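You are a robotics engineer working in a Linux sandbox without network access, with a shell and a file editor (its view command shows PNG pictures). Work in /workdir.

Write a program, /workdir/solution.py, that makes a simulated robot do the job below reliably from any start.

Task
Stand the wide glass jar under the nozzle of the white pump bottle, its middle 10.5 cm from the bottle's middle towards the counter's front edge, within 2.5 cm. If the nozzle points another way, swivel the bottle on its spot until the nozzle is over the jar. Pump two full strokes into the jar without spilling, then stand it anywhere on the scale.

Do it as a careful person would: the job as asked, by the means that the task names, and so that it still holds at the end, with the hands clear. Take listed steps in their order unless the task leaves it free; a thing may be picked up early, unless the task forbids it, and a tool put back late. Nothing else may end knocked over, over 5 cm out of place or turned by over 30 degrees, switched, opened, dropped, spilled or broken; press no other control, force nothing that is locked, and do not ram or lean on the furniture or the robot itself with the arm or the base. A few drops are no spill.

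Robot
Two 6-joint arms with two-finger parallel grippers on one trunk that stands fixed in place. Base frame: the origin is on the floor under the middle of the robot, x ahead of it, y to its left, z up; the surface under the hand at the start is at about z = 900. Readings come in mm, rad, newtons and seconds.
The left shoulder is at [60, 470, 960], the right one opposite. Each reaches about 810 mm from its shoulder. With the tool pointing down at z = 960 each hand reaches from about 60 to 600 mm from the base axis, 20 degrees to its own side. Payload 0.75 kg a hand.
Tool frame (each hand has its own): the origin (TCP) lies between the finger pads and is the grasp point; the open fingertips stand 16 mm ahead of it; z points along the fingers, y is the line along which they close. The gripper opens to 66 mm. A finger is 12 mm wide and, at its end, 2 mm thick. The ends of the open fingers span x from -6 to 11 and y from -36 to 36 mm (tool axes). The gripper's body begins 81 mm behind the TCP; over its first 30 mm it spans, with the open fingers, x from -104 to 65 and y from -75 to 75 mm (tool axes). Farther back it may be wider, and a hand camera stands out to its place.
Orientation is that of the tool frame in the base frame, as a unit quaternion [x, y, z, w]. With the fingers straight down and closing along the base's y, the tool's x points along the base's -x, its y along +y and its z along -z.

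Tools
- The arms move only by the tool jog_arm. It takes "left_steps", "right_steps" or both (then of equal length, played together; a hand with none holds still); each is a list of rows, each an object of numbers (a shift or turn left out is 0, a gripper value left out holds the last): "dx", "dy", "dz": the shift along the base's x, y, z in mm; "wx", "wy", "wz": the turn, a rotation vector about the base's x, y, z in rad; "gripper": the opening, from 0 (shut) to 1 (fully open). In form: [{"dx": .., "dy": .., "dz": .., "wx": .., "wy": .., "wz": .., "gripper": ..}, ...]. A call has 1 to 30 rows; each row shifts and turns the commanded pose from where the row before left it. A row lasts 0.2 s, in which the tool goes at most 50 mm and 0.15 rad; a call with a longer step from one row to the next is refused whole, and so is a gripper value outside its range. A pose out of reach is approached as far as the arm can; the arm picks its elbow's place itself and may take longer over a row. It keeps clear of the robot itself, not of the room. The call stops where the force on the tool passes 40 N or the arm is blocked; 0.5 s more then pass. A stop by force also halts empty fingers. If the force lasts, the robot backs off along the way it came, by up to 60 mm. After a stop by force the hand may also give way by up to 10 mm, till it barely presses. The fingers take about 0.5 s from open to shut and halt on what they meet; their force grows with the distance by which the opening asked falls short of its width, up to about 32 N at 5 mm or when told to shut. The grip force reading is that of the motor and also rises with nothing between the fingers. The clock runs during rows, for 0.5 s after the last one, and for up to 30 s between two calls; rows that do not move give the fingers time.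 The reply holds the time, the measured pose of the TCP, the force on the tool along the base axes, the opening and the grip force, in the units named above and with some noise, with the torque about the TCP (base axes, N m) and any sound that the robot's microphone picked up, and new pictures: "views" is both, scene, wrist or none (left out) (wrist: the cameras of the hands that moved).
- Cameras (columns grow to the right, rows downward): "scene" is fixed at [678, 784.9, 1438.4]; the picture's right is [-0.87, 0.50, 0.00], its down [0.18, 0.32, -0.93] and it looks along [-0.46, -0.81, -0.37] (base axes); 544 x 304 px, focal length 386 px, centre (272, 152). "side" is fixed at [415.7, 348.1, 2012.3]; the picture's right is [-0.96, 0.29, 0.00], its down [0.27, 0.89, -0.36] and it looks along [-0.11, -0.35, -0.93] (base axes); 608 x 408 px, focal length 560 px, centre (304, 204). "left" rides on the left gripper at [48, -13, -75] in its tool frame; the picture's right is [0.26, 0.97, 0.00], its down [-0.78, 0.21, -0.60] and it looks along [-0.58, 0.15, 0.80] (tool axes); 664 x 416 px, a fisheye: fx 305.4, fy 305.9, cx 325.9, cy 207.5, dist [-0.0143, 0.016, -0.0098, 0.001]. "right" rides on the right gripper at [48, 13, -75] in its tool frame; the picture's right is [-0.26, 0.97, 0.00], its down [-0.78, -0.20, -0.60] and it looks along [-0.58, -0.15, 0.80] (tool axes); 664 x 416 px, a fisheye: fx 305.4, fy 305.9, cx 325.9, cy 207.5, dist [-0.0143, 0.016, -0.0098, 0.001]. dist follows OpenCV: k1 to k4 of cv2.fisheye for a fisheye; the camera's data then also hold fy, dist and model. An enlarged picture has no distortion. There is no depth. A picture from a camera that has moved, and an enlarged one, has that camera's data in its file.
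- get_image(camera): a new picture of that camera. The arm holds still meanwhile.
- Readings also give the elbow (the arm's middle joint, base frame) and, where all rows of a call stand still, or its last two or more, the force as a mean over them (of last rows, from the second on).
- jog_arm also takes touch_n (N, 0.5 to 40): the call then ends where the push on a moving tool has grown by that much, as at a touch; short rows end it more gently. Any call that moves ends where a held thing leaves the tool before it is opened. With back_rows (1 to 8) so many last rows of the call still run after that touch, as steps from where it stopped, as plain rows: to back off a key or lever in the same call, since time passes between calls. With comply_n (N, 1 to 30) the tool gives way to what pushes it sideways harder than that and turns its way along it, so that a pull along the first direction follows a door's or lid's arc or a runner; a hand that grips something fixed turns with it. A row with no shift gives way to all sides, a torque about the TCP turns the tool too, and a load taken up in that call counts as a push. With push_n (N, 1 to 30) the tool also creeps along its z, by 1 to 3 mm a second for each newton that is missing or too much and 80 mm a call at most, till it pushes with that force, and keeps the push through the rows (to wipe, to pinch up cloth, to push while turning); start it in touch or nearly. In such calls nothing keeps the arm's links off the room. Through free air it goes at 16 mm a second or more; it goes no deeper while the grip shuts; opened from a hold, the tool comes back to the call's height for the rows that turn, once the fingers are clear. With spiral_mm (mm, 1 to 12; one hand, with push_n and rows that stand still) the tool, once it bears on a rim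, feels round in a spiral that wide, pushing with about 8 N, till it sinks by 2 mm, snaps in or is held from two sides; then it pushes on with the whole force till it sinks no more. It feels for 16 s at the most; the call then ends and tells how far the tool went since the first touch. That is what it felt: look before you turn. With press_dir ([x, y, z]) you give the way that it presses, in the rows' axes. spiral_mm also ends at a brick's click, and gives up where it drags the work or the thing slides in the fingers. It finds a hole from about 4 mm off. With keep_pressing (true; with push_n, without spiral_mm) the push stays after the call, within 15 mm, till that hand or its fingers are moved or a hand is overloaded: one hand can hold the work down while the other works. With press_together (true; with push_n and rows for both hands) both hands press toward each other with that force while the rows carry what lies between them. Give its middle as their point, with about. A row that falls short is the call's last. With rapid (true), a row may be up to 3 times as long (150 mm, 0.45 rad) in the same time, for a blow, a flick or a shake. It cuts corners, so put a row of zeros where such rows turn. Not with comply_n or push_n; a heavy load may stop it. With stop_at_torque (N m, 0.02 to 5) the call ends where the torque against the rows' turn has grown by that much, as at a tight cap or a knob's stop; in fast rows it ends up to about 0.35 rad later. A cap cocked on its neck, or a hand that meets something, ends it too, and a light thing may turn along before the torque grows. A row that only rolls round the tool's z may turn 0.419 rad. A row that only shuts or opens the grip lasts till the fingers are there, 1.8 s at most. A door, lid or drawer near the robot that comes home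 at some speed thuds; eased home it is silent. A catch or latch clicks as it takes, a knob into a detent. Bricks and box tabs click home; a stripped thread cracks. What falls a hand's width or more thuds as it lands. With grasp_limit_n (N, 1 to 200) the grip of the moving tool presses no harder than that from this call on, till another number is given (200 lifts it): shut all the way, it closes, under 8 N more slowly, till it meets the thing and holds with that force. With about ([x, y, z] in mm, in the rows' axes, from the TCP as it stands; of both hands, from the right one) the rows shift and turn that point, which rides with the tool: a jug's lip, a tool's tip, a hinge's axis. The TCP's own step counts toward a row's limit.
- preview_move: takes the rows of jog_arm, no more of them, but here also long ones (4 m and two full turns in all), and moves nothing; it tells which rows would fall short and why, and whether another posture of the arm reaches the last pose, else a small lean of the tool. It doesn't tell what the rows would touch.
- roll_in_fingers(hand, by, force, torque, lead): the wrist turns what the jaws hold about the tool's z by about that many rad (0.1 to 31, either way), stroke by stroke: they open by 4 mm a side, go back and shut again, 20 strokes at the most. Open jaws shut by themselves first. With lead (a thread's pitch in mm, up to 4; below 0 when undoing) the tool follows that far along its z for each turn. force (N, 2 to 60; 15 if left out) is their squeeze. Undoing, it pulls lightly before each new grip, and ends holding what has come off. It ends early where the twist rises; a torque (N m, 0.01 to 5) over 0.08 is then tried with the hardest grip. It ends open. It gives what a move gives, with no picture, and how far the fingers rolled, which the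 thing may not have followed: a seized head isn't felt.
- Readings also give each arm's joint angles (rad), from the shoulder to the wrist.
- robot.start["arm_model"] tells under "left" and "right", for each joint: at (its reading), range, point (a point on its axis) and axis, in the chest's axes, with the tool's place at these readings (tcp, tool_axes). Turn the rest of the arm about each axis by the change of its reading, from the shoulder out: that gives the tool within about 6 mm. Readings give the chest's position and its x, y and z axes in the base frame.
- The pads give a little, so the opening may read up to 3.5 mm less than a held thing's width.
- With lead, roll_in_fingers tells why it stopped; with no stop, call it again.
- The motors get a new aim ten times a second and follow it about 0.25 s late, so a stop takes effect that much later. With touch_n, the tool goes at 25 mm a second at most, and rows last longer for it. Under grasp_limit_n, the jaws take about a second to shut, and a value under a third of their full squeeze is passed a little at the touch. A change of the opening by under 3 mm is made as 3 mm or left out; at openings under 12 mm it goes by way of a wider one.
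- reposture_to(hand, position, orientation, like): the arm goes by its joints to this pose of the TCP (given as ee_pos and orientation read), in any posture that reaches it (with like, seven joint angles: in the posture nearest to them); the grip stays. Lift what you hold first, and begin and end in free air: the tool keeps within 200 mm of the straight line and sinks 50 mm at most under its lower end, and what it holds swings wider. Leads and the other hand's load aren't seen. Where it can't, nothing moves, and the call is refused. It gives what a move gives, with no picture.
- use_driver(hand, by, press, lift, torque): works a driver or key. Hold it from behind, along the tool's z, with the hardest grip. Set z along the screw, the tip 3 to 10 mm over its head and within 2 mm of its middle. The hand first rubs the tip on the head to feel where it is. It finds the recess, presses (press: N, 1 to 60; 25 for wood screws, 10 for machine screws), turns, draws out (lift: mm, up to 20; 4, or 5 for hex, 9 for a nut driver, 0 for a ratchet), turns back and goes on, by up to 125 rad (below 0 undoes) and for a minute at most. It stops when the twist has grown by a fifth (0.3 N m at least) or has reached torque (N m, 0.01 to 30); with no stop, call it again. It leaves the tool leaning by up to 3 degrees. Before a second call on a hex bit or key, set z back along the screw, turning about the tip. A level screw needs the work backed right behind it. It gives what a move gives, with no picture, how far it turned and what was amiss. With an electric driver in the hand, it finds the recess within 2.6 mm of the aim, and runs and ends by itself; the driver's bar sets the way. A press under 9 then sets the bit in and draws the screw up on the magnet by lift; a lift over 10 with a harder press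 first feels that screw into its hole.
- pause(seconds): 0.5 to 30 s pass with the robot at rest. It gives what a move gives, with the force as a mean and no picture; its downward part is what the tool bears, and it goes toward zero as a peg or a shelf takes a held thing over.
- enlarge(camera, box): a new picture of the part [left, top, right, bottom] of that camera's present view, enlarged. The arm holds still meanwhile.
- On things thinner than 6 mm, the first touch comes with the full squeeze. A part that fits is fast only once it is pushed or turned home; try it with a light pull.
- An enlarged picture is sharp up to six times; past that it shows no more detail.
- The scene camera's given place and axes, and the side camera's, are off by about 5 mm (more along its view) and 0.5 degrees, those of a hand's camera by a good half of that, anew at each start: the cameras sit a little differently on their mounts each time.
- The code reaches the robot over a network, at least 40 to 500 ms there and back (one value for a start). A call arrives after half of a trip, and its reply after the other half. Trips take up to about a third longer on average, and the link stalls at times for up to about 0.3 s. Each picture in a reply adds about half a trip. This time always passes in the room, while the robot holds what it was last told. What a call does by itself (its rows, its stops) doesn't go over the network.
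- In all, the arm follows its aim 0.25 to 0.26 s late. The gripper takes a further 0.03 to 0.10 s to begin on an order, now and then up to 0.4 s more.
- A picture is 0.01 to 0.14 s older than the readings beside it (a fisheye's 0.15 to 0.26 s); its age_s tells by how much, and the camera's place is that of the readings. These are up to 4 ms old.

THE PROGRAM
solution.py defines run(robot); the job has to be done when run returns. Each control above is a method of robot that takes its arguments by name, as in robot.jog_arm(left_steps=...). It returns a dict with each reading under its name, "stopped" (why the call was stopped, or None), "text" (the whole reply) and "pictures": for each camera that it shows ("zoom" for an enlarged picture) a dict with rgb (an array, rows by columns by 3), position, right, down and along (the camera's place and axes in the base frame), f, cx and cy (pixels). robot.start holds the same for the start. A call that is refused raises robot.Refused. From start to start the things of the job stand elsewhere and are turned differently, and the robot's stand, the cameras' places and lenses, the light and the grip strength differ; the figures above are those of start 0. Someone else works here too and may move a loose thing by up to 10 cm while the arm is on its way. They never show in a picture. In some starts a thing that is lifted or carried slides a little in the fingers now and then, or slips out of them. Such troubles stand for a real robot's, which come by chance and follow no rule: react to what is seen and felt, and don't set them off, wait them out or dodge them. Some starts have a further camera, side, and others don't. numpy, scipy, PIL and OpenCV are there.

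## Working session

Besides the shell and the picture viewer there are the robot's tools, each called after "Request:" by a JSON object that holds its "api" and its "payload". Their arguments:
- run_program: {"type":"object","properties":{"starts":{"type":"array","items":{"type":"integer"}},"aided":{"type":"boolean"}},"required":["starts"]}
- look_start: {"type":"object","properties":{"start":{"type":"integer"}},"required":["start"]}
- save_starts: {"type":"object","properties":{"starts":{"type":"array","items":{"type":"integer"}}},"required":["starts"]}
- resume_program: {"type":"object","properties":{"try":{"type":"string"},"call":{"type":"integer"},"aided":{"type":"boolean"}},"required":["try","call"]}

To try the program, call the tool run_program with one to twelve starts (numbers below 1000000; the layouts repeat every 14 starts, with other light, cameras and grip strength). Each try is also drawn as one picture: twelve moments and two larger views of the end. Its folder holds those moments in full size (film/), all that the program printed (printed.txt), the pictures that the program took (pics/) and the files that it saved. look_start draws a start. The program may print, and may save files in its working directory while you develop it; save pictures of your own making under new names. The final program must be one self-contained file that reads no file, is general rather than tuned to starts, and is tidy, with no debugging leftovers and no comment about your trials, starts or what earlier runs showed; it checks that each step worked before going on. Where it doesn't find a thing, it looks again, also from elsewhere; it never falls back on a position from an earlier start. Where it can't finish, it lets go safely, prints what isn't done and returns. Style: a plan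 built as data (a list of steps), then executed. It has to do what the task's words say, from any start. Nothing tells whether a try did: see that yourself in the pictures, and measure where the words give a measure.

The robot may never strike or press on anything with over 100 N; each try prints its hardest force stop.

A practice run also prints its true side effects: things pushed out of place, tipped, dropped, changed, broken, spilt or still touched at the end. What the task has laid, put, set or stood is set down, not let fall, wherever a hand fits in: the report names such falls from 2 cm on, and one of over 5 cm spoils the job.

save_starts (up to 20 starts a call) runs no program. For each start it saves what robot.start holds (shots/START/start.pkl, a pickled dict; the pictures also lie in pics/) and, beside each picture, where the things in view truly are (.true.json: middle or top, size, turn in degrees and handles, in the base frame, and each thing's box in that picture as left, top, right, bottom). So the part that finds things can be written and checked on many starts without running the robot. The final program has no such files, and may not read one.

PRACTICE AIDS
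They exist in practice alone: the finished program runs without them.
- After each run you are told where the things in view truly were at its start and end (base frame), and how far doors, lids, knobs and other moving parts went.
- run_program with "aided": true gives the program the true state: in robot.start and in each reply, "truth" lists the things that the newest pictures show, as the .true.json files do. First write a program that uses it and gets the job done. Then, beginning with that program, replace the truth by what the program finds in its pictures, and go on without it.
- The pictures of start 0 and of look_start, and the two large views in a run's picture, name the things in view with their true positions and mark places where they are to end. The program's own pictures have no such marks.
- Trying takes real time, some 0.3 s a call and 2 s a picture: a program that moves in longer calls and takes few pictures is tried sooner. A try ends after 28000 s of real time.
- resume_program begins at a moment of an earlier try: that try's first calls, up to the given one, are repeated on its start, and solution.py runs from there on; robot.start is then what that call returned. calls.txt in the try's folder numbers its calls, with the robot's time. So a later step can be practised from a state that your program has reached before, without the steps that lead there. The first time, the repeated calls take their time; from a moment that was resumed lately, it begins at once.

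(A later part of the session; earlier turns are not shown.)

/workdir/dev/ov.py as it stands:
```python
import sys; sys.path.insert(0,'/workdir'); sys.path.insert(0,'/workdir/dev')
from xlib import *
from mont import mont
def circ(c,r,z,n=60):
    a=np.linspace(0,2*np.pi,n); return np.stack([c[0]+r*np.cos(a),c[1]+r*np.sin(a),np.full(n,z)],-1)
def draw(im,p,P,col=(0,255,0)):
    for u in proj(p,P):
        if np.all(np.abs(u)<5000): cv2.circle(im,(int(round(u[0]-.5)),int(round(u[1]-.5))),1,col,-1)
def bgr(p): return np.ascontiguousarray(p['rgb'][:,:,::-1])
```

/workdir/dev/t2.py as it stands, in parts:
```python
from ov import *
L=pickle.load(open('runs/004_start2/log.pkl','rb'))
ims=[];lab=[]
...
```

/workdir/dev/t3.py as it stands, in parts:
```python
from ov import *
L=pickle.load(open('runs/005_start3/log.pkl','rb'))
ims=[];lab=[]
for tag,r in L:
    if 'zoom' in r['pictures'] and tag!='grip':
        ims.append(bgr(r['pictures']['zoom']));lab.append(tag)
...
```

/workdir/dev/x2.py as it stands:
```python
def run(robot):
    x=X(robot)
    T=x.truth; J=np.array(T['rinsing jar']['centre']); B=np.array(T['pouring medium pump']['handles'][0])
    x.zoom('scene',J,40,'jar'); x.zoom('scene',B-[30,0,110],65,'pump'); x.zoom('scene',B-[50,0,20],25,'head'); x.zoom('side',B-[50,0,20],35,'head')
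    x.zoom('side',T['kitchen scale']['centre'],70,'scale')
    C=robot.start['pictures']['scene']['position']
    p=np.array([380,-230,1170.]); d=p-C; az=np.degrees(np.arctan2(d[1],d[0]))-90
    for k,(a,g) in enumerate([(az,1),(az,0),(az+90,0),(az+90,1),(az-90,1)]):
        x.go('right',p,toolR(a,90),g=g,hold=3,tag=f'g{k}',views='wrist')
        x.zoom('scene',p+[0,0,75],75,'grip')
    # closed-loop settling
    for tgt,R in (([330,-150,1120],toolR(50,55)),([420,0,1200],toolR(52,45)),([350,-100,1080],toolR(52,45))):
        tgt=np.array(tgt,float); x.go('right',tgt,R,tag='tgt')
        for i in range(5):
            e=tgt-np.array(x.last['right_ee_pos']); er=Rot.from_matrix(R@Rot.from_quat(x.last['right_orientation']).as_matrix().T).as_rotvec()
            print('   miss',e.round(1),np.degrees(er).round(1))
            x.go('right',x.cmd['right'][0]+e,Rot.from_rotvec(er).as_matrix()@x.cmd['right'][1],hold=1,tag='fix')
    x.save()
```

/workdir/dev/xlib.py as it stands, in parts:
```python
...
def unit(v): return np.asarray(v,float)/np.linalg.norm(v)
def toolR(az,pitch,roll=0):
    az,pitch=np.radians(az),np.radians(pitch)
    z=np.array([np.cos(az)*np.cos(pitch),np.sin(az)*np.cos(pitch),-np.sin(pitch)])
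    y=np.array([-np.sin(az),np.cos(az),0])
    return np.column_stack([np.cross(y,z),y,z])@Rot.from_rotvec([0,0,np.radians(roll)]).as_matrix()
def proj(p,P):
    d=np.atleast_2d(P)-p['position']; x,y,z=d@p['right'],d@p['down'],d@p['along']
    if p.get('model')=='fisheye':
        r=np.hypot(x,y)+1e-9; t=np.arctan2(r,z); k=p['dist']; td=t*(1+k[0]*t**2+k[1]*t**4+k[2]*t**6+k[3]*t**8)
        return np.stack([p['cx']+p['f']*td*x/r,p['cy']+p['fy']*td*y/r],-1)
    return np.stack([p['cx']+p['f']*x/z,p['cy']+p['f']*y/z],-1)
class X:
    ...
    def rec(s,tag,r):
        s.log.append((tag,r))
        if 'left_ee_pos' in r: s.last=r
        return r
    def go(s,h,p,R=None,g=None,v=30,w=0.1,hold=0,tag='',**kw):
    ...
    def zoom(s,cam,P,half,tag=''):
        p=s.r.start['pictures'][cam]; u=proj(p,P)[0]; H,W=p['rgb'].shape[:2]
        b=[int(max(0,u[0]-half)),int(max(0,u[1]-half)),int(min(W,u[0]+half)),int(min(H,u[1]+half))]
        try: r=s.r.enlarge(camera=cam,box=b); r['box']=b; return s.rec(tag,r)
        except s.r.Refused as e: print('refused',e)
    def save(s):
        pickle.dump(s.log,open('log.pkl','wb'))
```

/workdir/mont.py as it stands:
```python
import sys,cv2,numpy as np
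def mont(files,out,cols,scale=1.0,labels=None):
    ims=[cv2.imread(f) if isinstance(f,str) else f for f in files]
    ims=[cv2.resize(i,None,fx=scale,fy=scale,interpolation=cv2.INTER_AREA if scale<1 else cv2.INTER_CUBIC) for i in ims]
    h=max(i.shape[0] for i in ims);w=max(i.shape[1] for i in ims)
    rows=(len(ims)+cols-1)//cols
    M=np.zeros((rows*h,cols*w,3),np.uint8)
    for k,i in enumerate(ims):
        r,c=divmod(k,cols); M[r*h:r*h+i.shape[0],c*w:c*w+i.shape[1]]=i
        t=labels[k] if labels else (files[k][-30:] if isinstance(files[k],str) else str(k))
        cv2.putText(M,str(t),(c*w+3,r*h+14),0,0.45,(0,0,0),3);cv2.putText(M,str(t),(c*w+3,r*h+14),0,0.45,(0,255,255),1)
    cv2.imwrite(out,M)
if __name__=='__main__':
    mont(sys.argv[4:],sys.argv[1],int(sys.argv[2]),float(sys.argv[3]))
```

View /workdir/v/a.png

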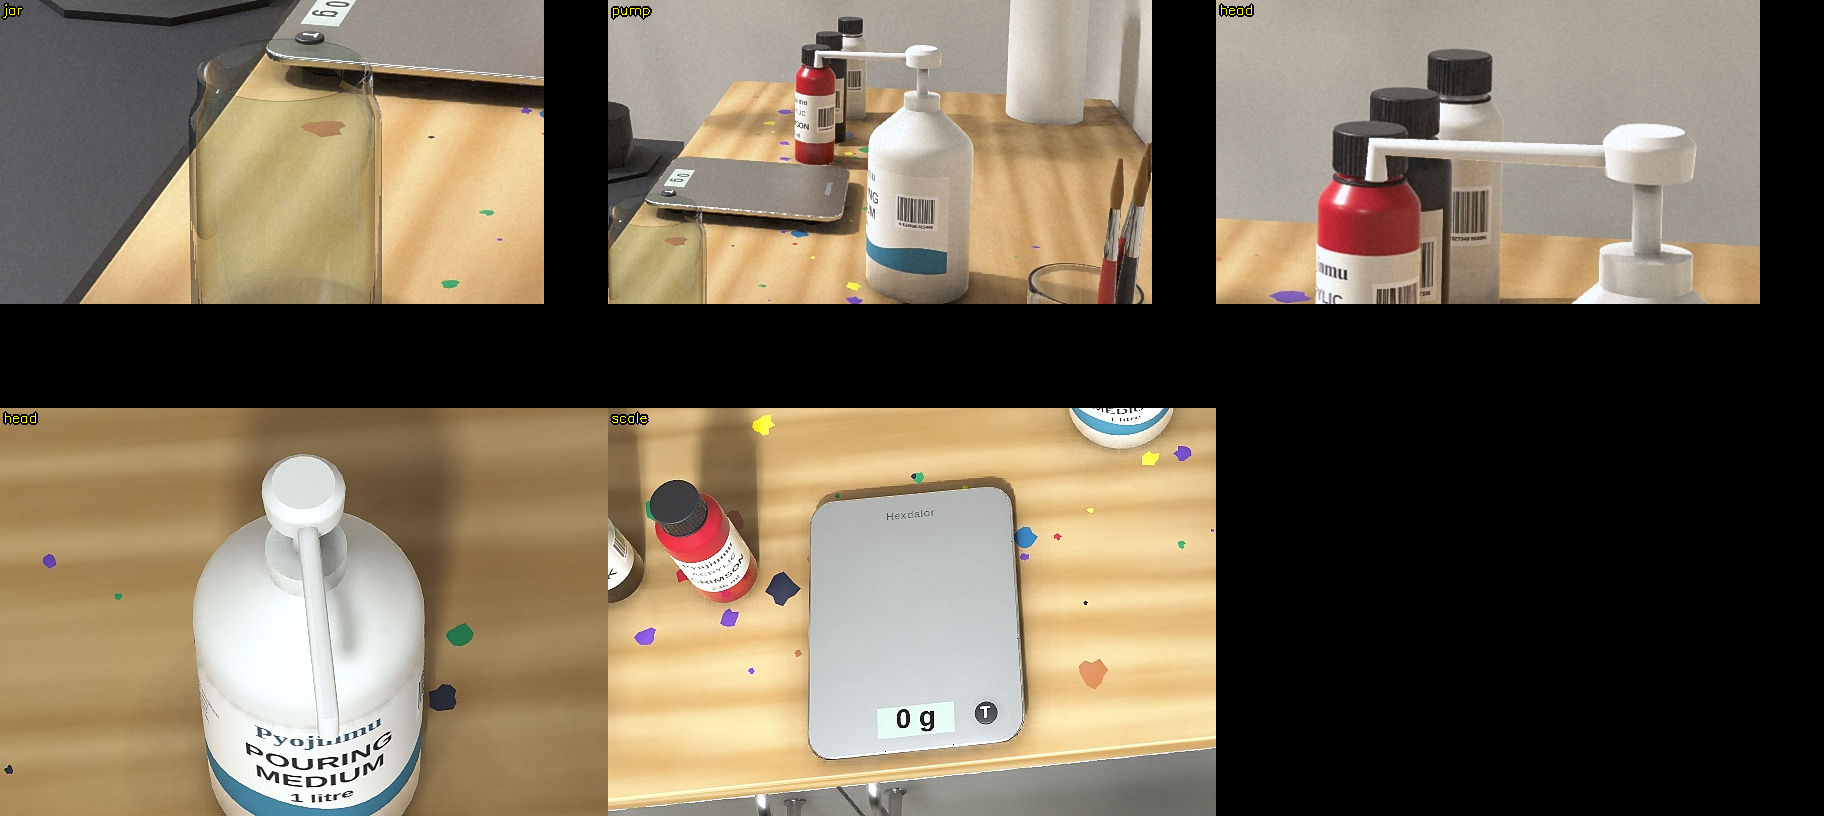

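View /workdir/v/b.png

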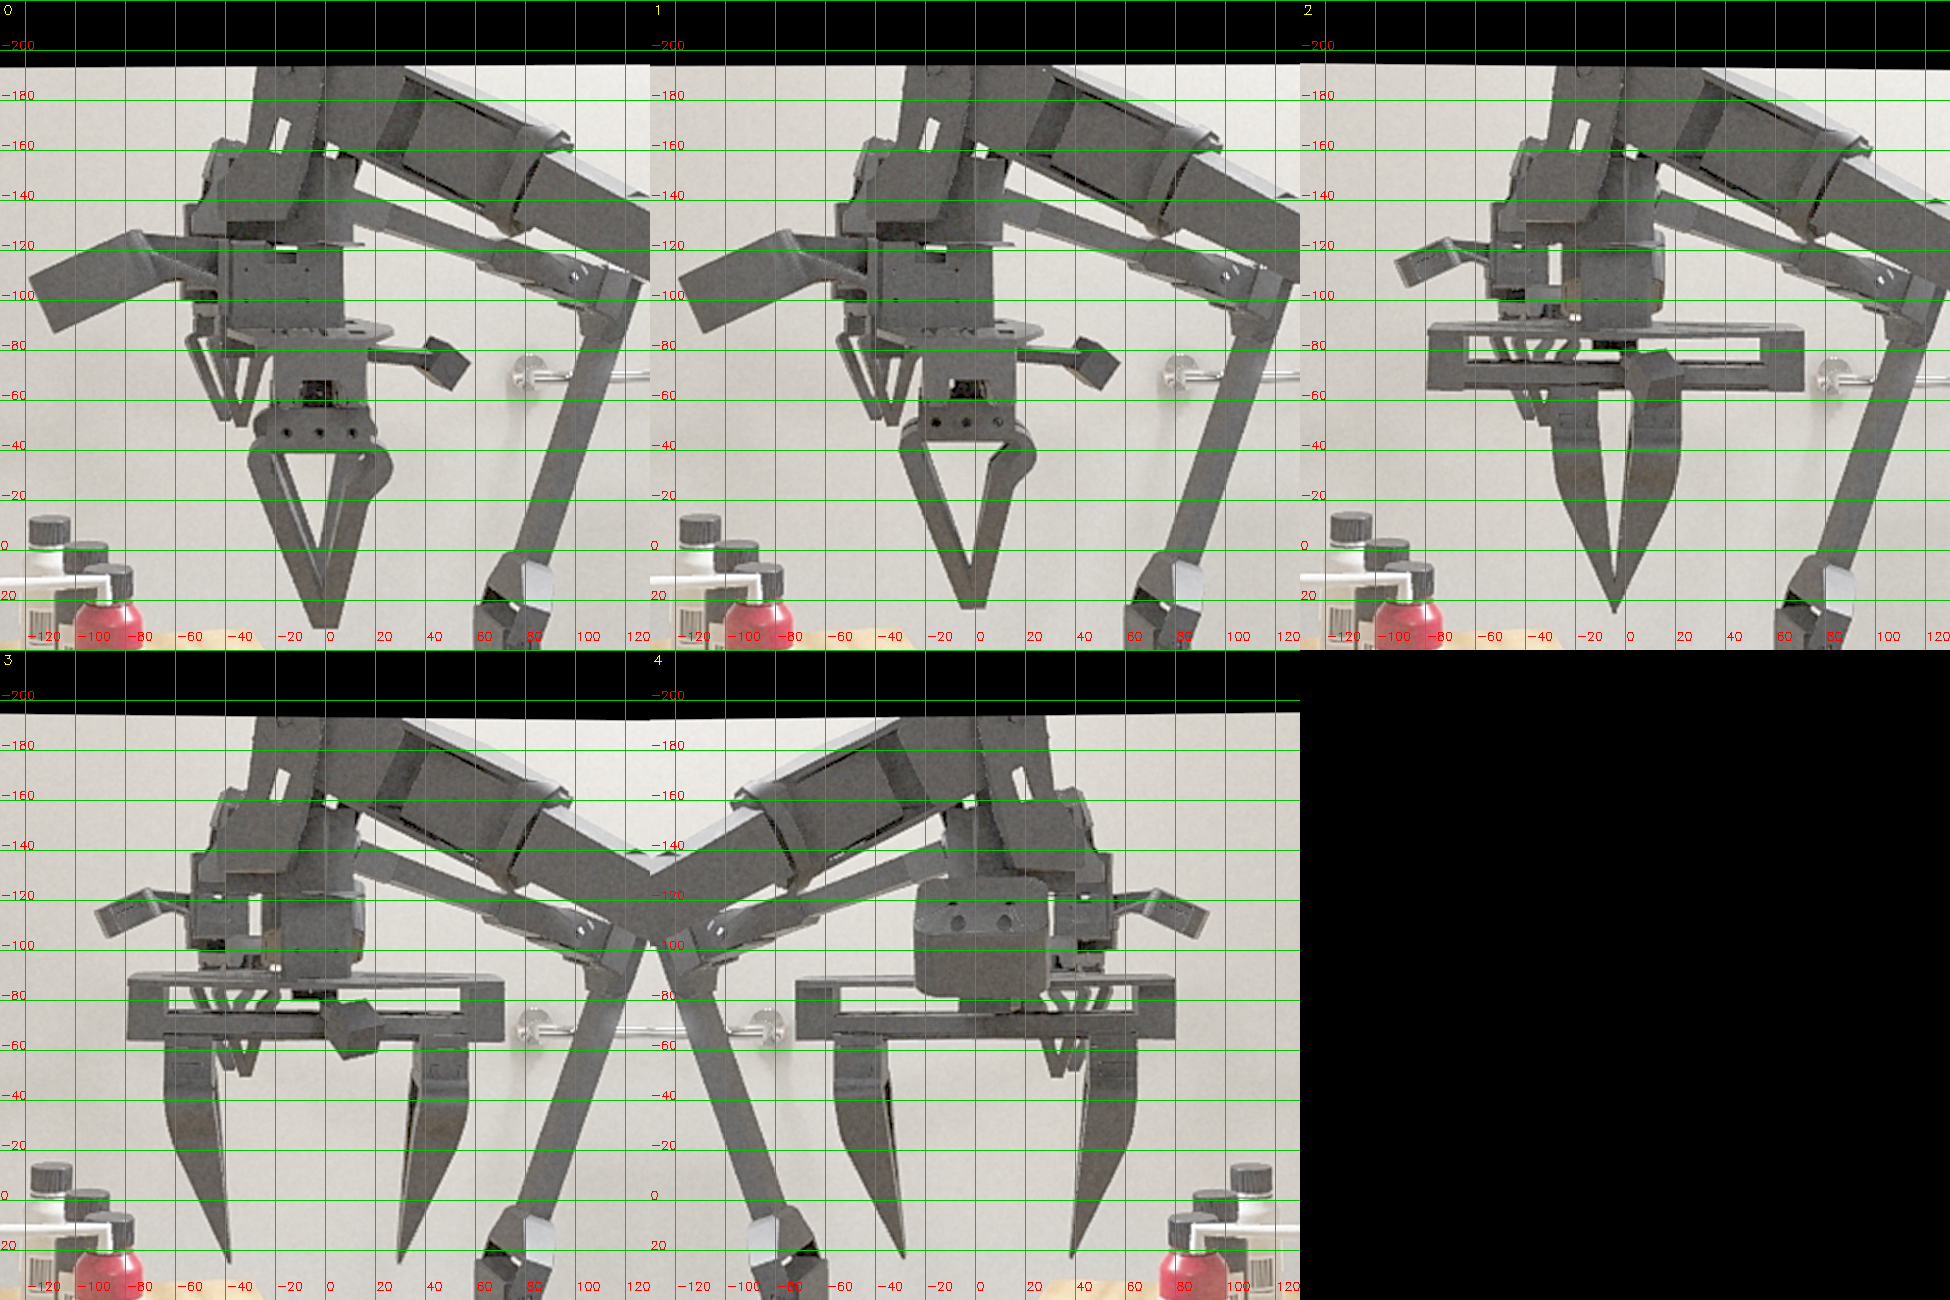

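```bash
cd /workdir; cat > dev/t4.py <<'E'
from ov import *
def rect(p,C,half,z0,z1,res,step=10,ax=None):
    d=np.array([C[0],C[1],0])-p['position']*[1,1,0]; e=unit([d[1],-d[0],0]) if ax is None else np.array(ax)
    xs,zs=np.meshgrid(np.arange(-half[0],half[1],res),np.arange(z1,z0,-res))
    W=np.array([C[0],C[1],0])+xs[...,None]*e+zs[...,None]*np.array([0,0,1])
    u=proj(p,W.reshape(-1,3)).reshape(*xs.shape,2).astype(np.float32)
    im=cv2.remap(bgr(p),u[...,0]-.5,u[...,1]-.5,cv2.INTER_CUBIC); o=im.copy(); H,Wd=im.shape[:2]
    for v in range(-half[0],half[1],step):
        c=int((v+half[0])/res); cv2.line(im,(c,0),(c,H),(0,200,0),1); cv2.putText(o,str(v),(c+1,H-5),0,0.35,(255,0,0))
    for v in range(z1,z0,-step):
        c=int((z1-v)/res); cv2.line(im,(0,c),(Wd,c),(0,200,0),1); cv2.putText(o,str(v),(0,c-1),0,0.35,(255,0,0))
    return cv2.addWeighted(im,.35,o,.65,0)
L=pickle.load(open('runs/005_start3/log.pkl','rb'))
a=rect(L[3][1]['pictures']['zoom'],(537,13),(120,40),1060,1140,0.2,ax=(1,0,0))
b=rect(L[2][1]['pictures']['zoom'],(537,13),(70,70),880,1140,0.33)
L2=pickle.load(open('runs/004_start2/log.pkl','rb'))
c=rect(L2[3][1]['pictures']['zoom'],(331,-161),(60,60),860,1060,0.25)
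d=rect(L[1][1]['pictures']['zoom'],(326,-150),(60,60),900,1060,0.25)
H=800
cv2.imwrite('v/a.png',np.hstack([np.pad(i,((0,H-i.shape[0]),(0,4),(0,0))) for i in (a,b,c,d)]))
E
python3 dev/t4.py
```

```text
(no output)
```

View /workdir/v/a.png

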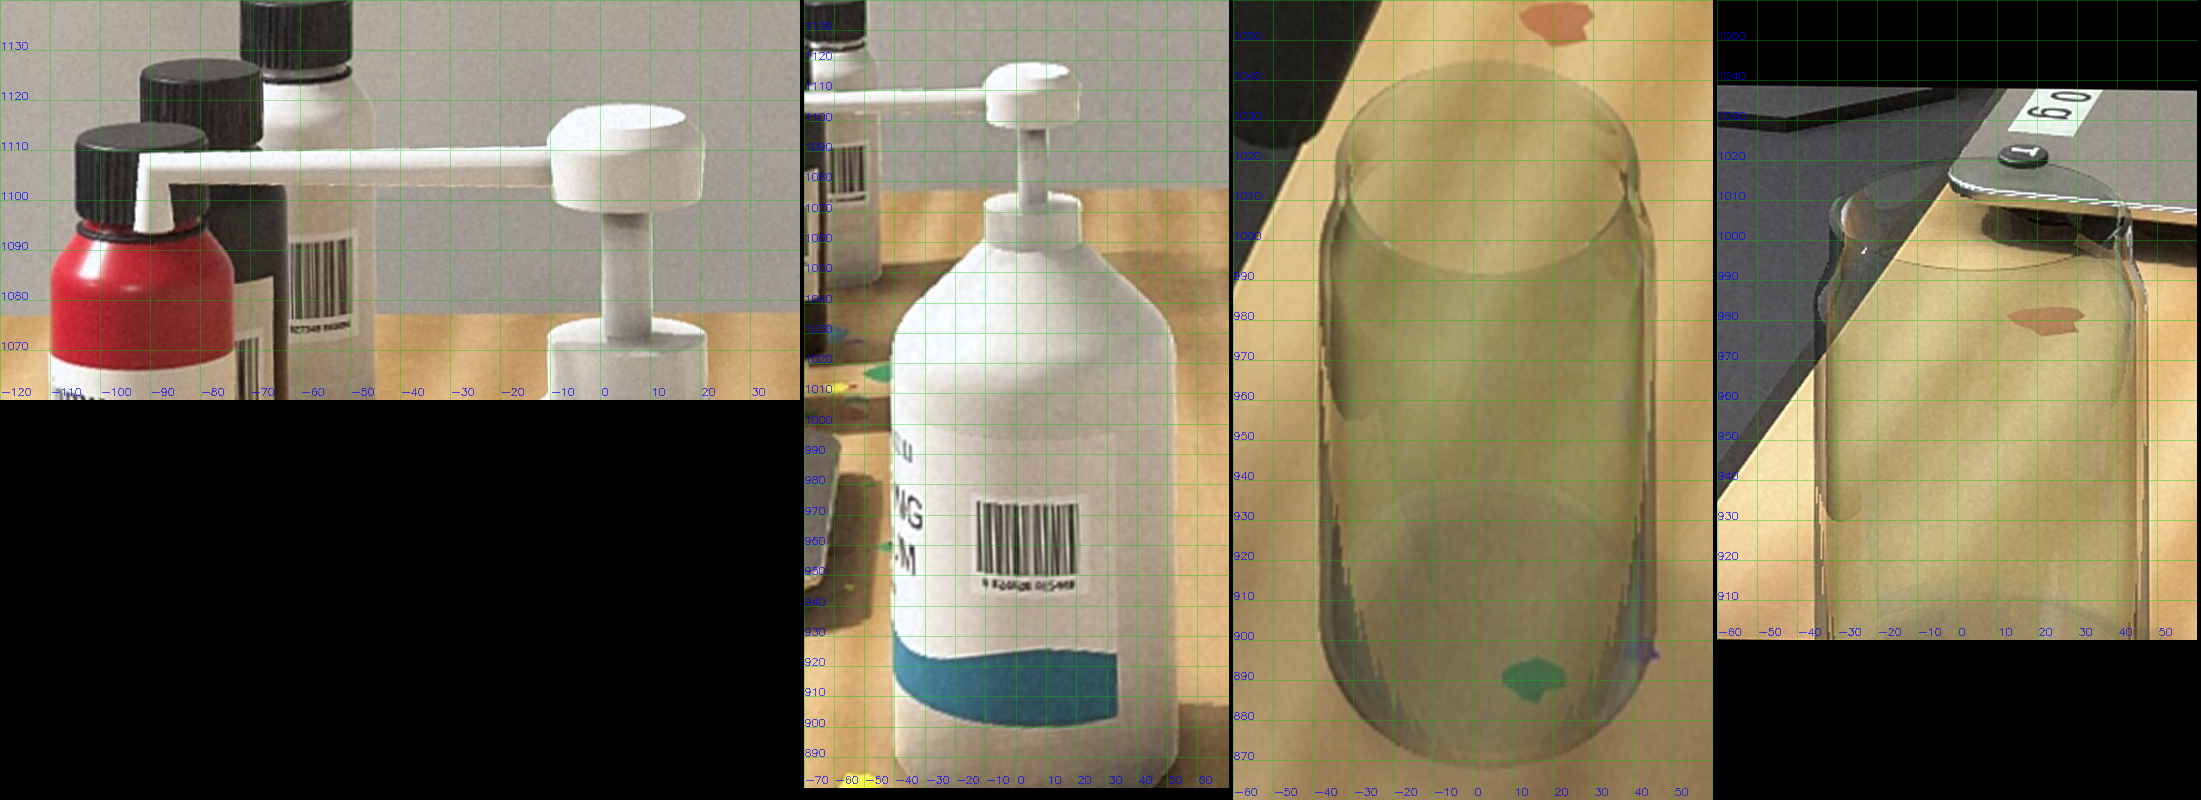

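```bash
cd /workdir; cat >> dev/xlib.py <<'E'
def ik(h,p,R):
    s=np.array([60,470 if h=='left' else -470,960.]); W=p-200*R[:,2]-s
    a=np.arctan2(W[1],W[0]); r=np.hypot(W[0],W[1]); L1,L2=np.hypot(60,300),300.; d=np.hypot(r,W[2])
    c=(d*d-L1*L1-L2*L2)/(2*L1*L2)
    if abs(c)>1: return None
    e=np.arccos(c); o=np.arctan2(60,300)
    u=np.arctan2(r,W[2])-np.arctan2(L2*np.sin(e),L1+L2*np.cos(e))
    F=(Rot.from_rotvec([0,0,a])*Rot.from_rotvec([0,u+e,0])).as_matrix()
    z1,y,z2=Rot.from_matrix(F.T@R).as_euler('ZYZ')
    if abs(z1)>np.pi/2: z1-=np.sign(z1)*np.pi; y=-y; z2-=np.sign(z2)*np.pi
    return np.array([a,u-o,e+o,z1,y,z2])
E
cat > dev/t5.py <<'E'
from ov import *
import re
np.set_printoptions(suppress=True,linewidth=200,precision=3)
L=pickle.load(open('runs/005_start3/log.pkl','rb'))
cmd=None
for tag,r in L:
    if tag=='tgt':
        tgt,R=[([330,-150,1120],toolR(50,55)),([420,0,1200],toolR(52,45)),([350,-100,1080],toolR(52,45))][0 if cmd is None else k+1]; k=0 if cmd is None else k+1
        tgt=np.array(tgt,float); cmd=(tgt,R)
    elif tag=='fix':
        cmd=(cmd[0]+tgt-pm, R@Rm.T@cmd[1])
    else: continue
    pm=np.array(r['right_ee_pos']);Rm=Rot.from_quat(r['right_orientation']).as_matrix()
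    qc=ik('right',*cmd); qm=np.array(r['right_joint angles'])[[0,1,3,4,5,6]]
    print(tag,(1000*qc).round(),(1000*(qm-qc)).round(),(1000*(qm-ik('right',pm,Rm))).round(),r['right_contact_force'],r['right_ft_torque'])
E
python3 dev/t5.py
```

```text
tgt [ 869. -183. 1694.    3. 1020.   -4.] [ 12.  24.   2. -15.  -2.  13.] [ 1.  3. -3. -2.  1.  0.] [7.9, 12.2, 7.4] [-0.34, 0.17, -0.05]
fix [ 857. -202. 1687.   16. 1022.  -18.] [10. 19. 13. -9. -8.  9.] [-1.  3. -1. -1. -1. -2.] [6.0, 10.5, 4.3] [-0.32, 0.19, -0.04]
fix [ 858. -199. 1679.   11. 1027.  -16.] [  8.  16.  21.  -2. -13.   6.] [-2.  4. -2.  2.  1. -3.] [0.9, 3.7, -4.2] [-0.04, -0.11, -0.07]
fix [ 859. -194. 1670.    6. 1034.  -13.] [ 7. 11. 19. -9. -9. 13.] [ 0.  4. -3.  0.  1. -0.] [-1.5, -3.8, -8.8] [0.23, -0.22, -0.02]
fix [ 862. -191. 1672.   12. 1030.  -18.] [  9.   8.  16. -15.  -5.  16.] [ 0.  3. -2.  2. -1. -3.] [-1.2, -3.7, -5.0] [-0.1, 0.16, -0.02]
fix [ 861. -188. 1676.   19. 1024.  -23.] [10.  5. 12. -7. -3. 13.] [ 1.  3. -1.  1.  0. -2.] [-2.6, -1.8, -1.4] [-0.35, 0.13, -0.06]
tgt [ 920.  446.  652.   -9. 1258.   12.] [-0.  6.  2. -1.  4.  2.] [-1.  4. -5.  3.  3. -2.] [-14.5, -21.5, -17.8] [0.2, -0.25, -0.08]
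fix [ 920.  444.  644.   -6. 1258.    7.] [ 2. 10.  7. -6. -1.  3.] [ 0.  5. -7. -0.  5. -1.] [-6.9, -8.6, -7.2] [-0.04, -0.03, -0.06]
fix [ 918.  441.  638.   -4. 1264.    8.] [ 4. 13. -4. -8.  5.  1.] [ 1.  2. -1. -2. -1.  0.] [-14.2, -19.6, -16.8] [0.23, -0.27, 0.04]
fix [ 917.  435.  654.   -3. 1253.   11.] [ 5. 19.  6. -6. -5. -1.] [-0.  3. -4. -2.  1. -3.] [10.3, 14.1, 13.0] [-0.38, 0.12, -0.1]
fix [ 915.  431.  640.   -5. 1265.   10.] [  7.  23.  16.  -4. -12.   6.] [ 0.  1.  0. -1. -2. -1.] [13.5, 19.1, 14.8] [-0.22, 0.25, -0.01]
fix [ 913.  425.  634.   -6. 1270.    5.] [  9.  29.  24.  -4. -20.   7.] [ 0.  2. -1.  1. -1.  0.] [3.2, 5.7, -0.8] [0.2, -0.12, -0.01]
tgt [ 905.  -93. 1808.    3.  642.   -4.] [  6.  32. -12.  -5.  11.   2.] [-1.  3. -2.  2.  1. -3.] [8.7, 12.0, 3.0] [-0.25, 0.17, 0.0]
fix [ 898. -122. 1816.   10.  633.   -8.] [ 13.  28.  -4. -20.   6.  17.] [ 1.  2. -2. -0.  1.  1.] [9.0, 13.0, 4.1] [-0.23, 0.11, 0.01]
fix [ 894. -120. 1810.   22.  637.  -20.] [ 7. 26.  3. -8. -2. 10.] [-0.  3. -1.  0. -0. -1.] [6.1, 10.0, 2.4] [-0.3, 0.08, -0.02]
fix [ 898. -117. 1803.   11.  643.  -15.] [ 3. 23. 10. -8. -8. 10.] [-1.  2. -2.  4.  0. -4.] [3.2, 2.8, -2.8] [-0.04, 0.06, 0.01]
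fix [ 901. -114. 1796.   15.  651.  -18.] [  3.  20.  12. -13.  -7.  11.] [-2.  4. -4.  3.  4. -5.] [-1.2, -3.8, -8.2] [0.26, -0.19, -0.03]
fix [ 901. -109. 1791.   18.  652.  -19.] [  7.  15.  15. -18.  -8.  14.] [ 1.  3. -2.  0. -2. -2.] [-1.8, -3.8, -5.3] [-0.11, 0.05, 0.03]
```

```bash
cd /workdir; cat >> dev/xlib.py <<'E'
def meas(x,h): return np.array(x.last[h+'_ee_pos']),Rot.from_quat(x.last[h+'_orientation']).as_matrix()
def settle(x,h,p,R,n=3,tol=3,**kw):
    pm,Rm=meas(x,h); off=x.cmd[h][0]-pm
    x.go(h,p+off*[0,0,1],R,**kw)
    for i in range(n):
        pm,Rm=meas(x,h); e=p-pm
        if np.linalg.norm(e)<tol: break
        x.go(h,x.cmd[h][0]+e,R@Rm.T@x.cmd[h][1],tag='  fix')
def tr(x,cam='scene'):
    r=x.rec('img',x.r.get_image(camera=cam)); T={t['name']:t for t in r['truth']}
    j=T.get('rinsing jar',{}); p=T.get('pouring medium pump',{})
    print('      truth jar',j.get('centre'),j.get('tilt'),'pump',p.get('handles'),p.get('now')); x.truth.update(T); return T
E
cat > dev/x3.py <<'E'
def pinch(J,az,side,pitch,z=1015):
    R=toolR(az,pitch); f=np.array([np.cos(np.radians(az)),np.sin(np.radians(az)),0])
    return np.array([J[0],J[1],z-9])+side*35*R[:,1]+4*f,R
def run(robot):
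    np.set_printoptions(suppress=True)
    x=X(robot); T=x.truth; Z=np.array([0,0,1.])
    J=np.array(T['rinsing jar']['centre']); B=np.array(T['pouring medium pump']['handles'][0]); S=np.array(T['kitchen scale pan']['top'])
    try:
        p,R=pinch(J,58,1,56)
        settle(x,'right',p-R[:,2]*70,R,g=0.7,tag='pre'); tr(x,'right')
        T=tr(x); J=np.array(T['rinsing jar']['centre']); p,R=pinch(J,58,1,56)
        settle(x,'right',p-R[:,2]*40,R,tag='pre2'); tr(x,'right')
        settle(x,'right',p,R,v=10,tag='in'); tr(x,'right'); x.zoom('scene',p,45)
        x.go('right',x.cmd['right'][0],g=0,hold=3,tag='shut'); tr(x,'right'); x.zoom('scene',p,45)
        x.go('right',x.cmd['right'][0]+Z*30,v=8,tag='lift'); tr(x,'right'); x.zoom('scene',p,45)
        G=B-[104,0,0]; q,R=pinch(G,58,1,56); up=Z*20
        settle(x,'right',q+up-[35,45,0],R,v=20,tag='carry'); tr(x,'right')
        settle(x,'right',q+up,R,v=10,tag='under'); tr(x,'right'); x.zoom('scene',q+Z*40,60); x.zoom('side',q,60)
        for i in range(5):
            x.go('right',x.cmd['right'][0]-Z*9,v=3,tag='down')
        tr(x,'right')
        x.go('right',x.cmd['right'][0],g=0.5,hold=3,tag='open'); tr(x,'right')
        x.go('right',x.cmd['right'][0]-R[:,2]*70,v=10,tag='out'); tr(x,'right'); x.zoom('side',q,60)
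        x.go('right',[300,-300,1130],tag='away'); tr(x)
        az=np.degrees(np.arctan2(B[1]-470,B[0]-60)); R=toolR(az,22); f=unit(R[:,2]*[1,1,0]); p=B+f*5+Z*11
        x.go('left',[330,330,1220],toolR(az,50),g=0.1,tag='via'); tr(x,'left')
        settle(x,'left',p-f*60+Z*40,R,tag='prepump'); tr(x,'left')
        settle(x,'left',p+Z*20,R,v=15,tag='over'); tr(x,'left'); x.zoom('scene',B,40); x.zoom('side',B,40)
        c0=x.cmd['left'][0].copy()
        for i in range(12):
            r=x.go('left',x.cmd['left'][0]-Z*8,v=4,tag='press'); T=tr(x)
            if r['stopped'] or T['pouring medium pump']['now']>19.6: break
        x.zoom('scene',B,40); tr(x,'left')
        x.go('left',c0+Z*10,v=10,tag='up'); tr(x)
        r=x.go('left',c0+Z*10,hold=15,push_n=25,press_dir=[0,0,-1],tag='push'); print(r['text']); tr(x); x.zoom('scene',B,40)
        x.go('left',x.cmd['left'][0]+Z*50,v=10,tag='up'); tr(x); x.zoom('scene',B-[80,0,100],60)
    finally: x.save()
E
cat dev/xlib.py dev/x3.py > solution.py
```

```text
(no output)
```

Request:
{"api": "run_program", "payload": {"starts": [2], "aided": true}}

```text
start 2: the program ran to its end; ended at 62 s after 81 calls; force stops 0; side effects: medium pump is still touched; picture: runs/006_start2/film.png
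truly, at the start (base frame, mm): rinsing jar middle [331.0, -161.0, 957.0], turned -83.0 degrees; supply counter top [490.0, 0.0, 900.0], turned -90.0 degrees; pouring medium pump middle [511.0, 24.0, 1114.0], slid to -0.0 (shut 0.0, open 20.0); kitchen scale pan top [352.0, 200.0, 918.0], turned -90.0 degrees; lid middle [402.0, 451.0, 1041.0], turned -98.0 degrees; lid middle [392.0, 356.0, 1041.0], turned -67.0 degrees; lid middle [423.0, 576.0, 1041.0], turned -94.0 degrees; large paint bottle middle [402.0, 451.0, 974.0], turned -98.0 degrees; large paint bottle middle [392.0, 356.0, 974.0], turned -67.0 degrees; large paint bottle middle [423.0, 576.0, 974.0], turned -94.0 degrees; painting rag middle [531.0, -561.0, 901.0], its own corners [[360.0, -419.0, 902.0], [389.0, -721.0, 902.0], [692.0, -697.0, 901.0], [663.0, -396.0, 901.0]], 100% lying open; kitchen scale middle [334.0, 200.0, 909.0], turned -90.0 degrees; art brush middle [635.0, -319.0, 1026.0], turned -72.0 degrees; art brush middle [645.0, -312.0, 1026.0], turned -40.0 degrees; kitchen scale tare button middle [248.0, 145.0, 919.0], slid to -0.0 (shut 0.0, open 2.0); art brush middle [643.0, -285.0, 1024.0], turned 5.0 degrees
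truly, at the end (base frame, mm): rinsing jar middle [434.0, 41.0, 957.0], turned -39.0 degrees; supply counter top [490.0, 0.0, 900.0], turned -90.0 degrees; pouring medium pump middle [512.0, 24.0, 1113.0], slid to 1.7 (shut 0.0, open 20.0); kitchen scale pan top [352.0, 200.0, 918.0], turned -90.0 degrees; pouring medium bottle middle [529.0, 24.0, 991.0], turned -90.0 degrees; art brush middle [643.0, -285.0, 1024.0], turned 5.0 degrees; kitchen scale middle [334.0, 200.0, 909.0], turned -90.0 degrees; art brush middle [650.0, -295.0, 1026.0], turned 8.0 degrees; art brush middle [635.0, -319.0, 1026.0], turned -72.0 degrees; art brush middle [645.0, -312.0, 1026.0], turned -40.0 degrees; tall glass middle [628.0, -299.0, 975.0], turned -90.0 degrees; lid middle [392.0, 356.0, 1041.0], turned -67.0 degrees; kitchen scale tare button middle [248.0, 145.0, 919.0], slid to -0.0 (shut 0.0, open 2.0); large paint bottle middle [392.0, 356.0, 974.0], turned -67.0 degrees; painting rag middle [531.0, -561.0, 901.0], its own corners [[360.0, -419.0, 902.0], [389.0, -721.0, 902.0], [692.0, -697.0, 901.0], [663.0, -396.0, 901.0]], 100% lying open; top supply chest drawer middle [475.0, -453.0, 779.0], slid to 0.0 (shut 0.0, open 475.0)
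truly, parts that move: pouring medium pump slides from 0 (shut) to 20 (open) mm: -0 at the start, -0 to 20 on the way, 1.7 at the end; kitchen scale tare button slides from 0 (shut) to 2 (open) mm: -0 at the start, -0 to -0 on the way, -0 at the end; top supply chest drawer slides from 0 (shut) to 475 (open) mm: 0 at the start, 0 to 0 on the way, 0 at the end
   t=49.0 l cmd [ 531.6   20.6 1115.9] err [ 1.  -2.6 10.4] rot [-1.1 -1.2 -0.1] F [10.3, -8.2, 15.0] w 7.1 0.1 
      truth jar [434.0, 41.0, 957.0] 0 pump [[530.0, 24.0, 1113.0]] 12.7
press      t=50.1 l cmd [ 531.6   20.6 1107.9] err [ 0.4 -2.4 16.5] rot [-1.4 -1.7 -0.2] F [9.0, -8.9, 16.6] w 7.1 0.0 
      truth jar [434.0, 41.0, 957.0] 0 pump [[530.0, 24.0, 1112.0]] 14.5
press      t=51.2 l cmd [ 531.6   20.6 1099.9] err [ 0.2 -2.1 22.3] rot [-1.9 -2.2 -0.1] F [10.1, -9.4, 19.3] w 7.1 0.1 
      truth jar [434.0, 41.0, 957.0] 0 pump [[529.0, 24.0, 1109.0]] 16.6
press      t=52.3 l cmd [ 531.6   20.6 1091.9] err [-0.4 -1.3 27.5] rot [-2.3 -2.9 -0.2] F [17.1, -15.2, 21.2] w 7.1 0.0 
      truth jar [434.0, 41.0, 957.0] 0 pump [[529.0, 24.0, 1106.0]] 19.6
press      t=53.4 l cmd [ 531.6   20.6 1083.9] err [-0.4 -1.8 34.6] rot [-2.9 -3.5 -0.1] F [15.1, -13.6, 23.5] w 7.1 0.1 
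      truth jar [434.0, 41.0, 957.0] 0 pump [[529.0, 24.0, 1106.0]] 20.0
      truth jar [434.0, 41.0, 957.0] 0 pump [[529.0, 24.0, 1106.0]] 20.0
up         t=56.1 l cmd [ 531.6   20.6 1173.9] err [-0.2 -2.3 -8.3] rot [ 0.2  0.4 -0.1] F [-16.6, 15.1, -10.2] w 7.5 0.0 
      truth jar [434.0, 41.0, 957.0] 0 pump [[529.0, 24.0, 1126.0]] -0.0
push       t=60.0 l cmd [ 531.6   20.6 1173.9] err [  0.4  -2.7 -54.5] rot [-2.3 -2.7 -0.3] F [15.8, -14.6, 20.8] w 7.1 0.1 
time: 60.0
left_ee_pos: [532.0, 17.9, 1119.4]
left_orientation: [0.304, 0.752, -0.217, 0.543]
left_contact_force: [15.8, -14.6, 20.8]
left_mean force: [8.11, -8.18, 12.68]
left_ft_torque: [0.22, 0.22, -0.04]
left_width: 7.1
left_finger_force: 0.1
left_joint angles: [0.764, 0.377, 0.0, 1.307, -0.002, 0.208, -0.003]
left_elbow: [180.1, 355.1, 1217.0]
right_ee_pos: [297.7, -298.9, 1127.3]
right_orientation: [-0.464, 0.834, 0.147, 0.261]
right_contact_force: [3.4, 0.7, 0.5]
right_mean force: [3.74, 1.8, 0.42]
right_ft_torque: [-0.01, -0.11, -0.06]
right_width: 33.0
right_finger_force: 0.2
right_joint angles: [0.394, -0.543, 0.0, 1.967, 0.361, 1.227, -0.66]
right_elbow: [-36.1, -510.1, 1248.0]
left joints allow a turn about the tool's z of: [2.967, -3.142]
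chest position: [-0.2, -0.3, 960.1]
chest axes: [[1.0, 0.0, 0.0001], [0.0, 1.0, 0.0002], [-0.0001, -0.0002, 1.0]]
      truth jar [434.0, 41.0, 957.0] 0 pump [[529.0, 24.0, 1107.0]] 19.3
up         t=61.8 l cmd [ 531.6   20.6 1223.9] err [ -0.4  -1.6 -85.9] rot [-0.  0. -0.] F [-12.2, 13.7, -5.5] w 7.5 0.1 
      truth jar [434.0, 41.0, 957.0] 0 pump [[529.0, 24.0, 1124.0]] 1.8
```

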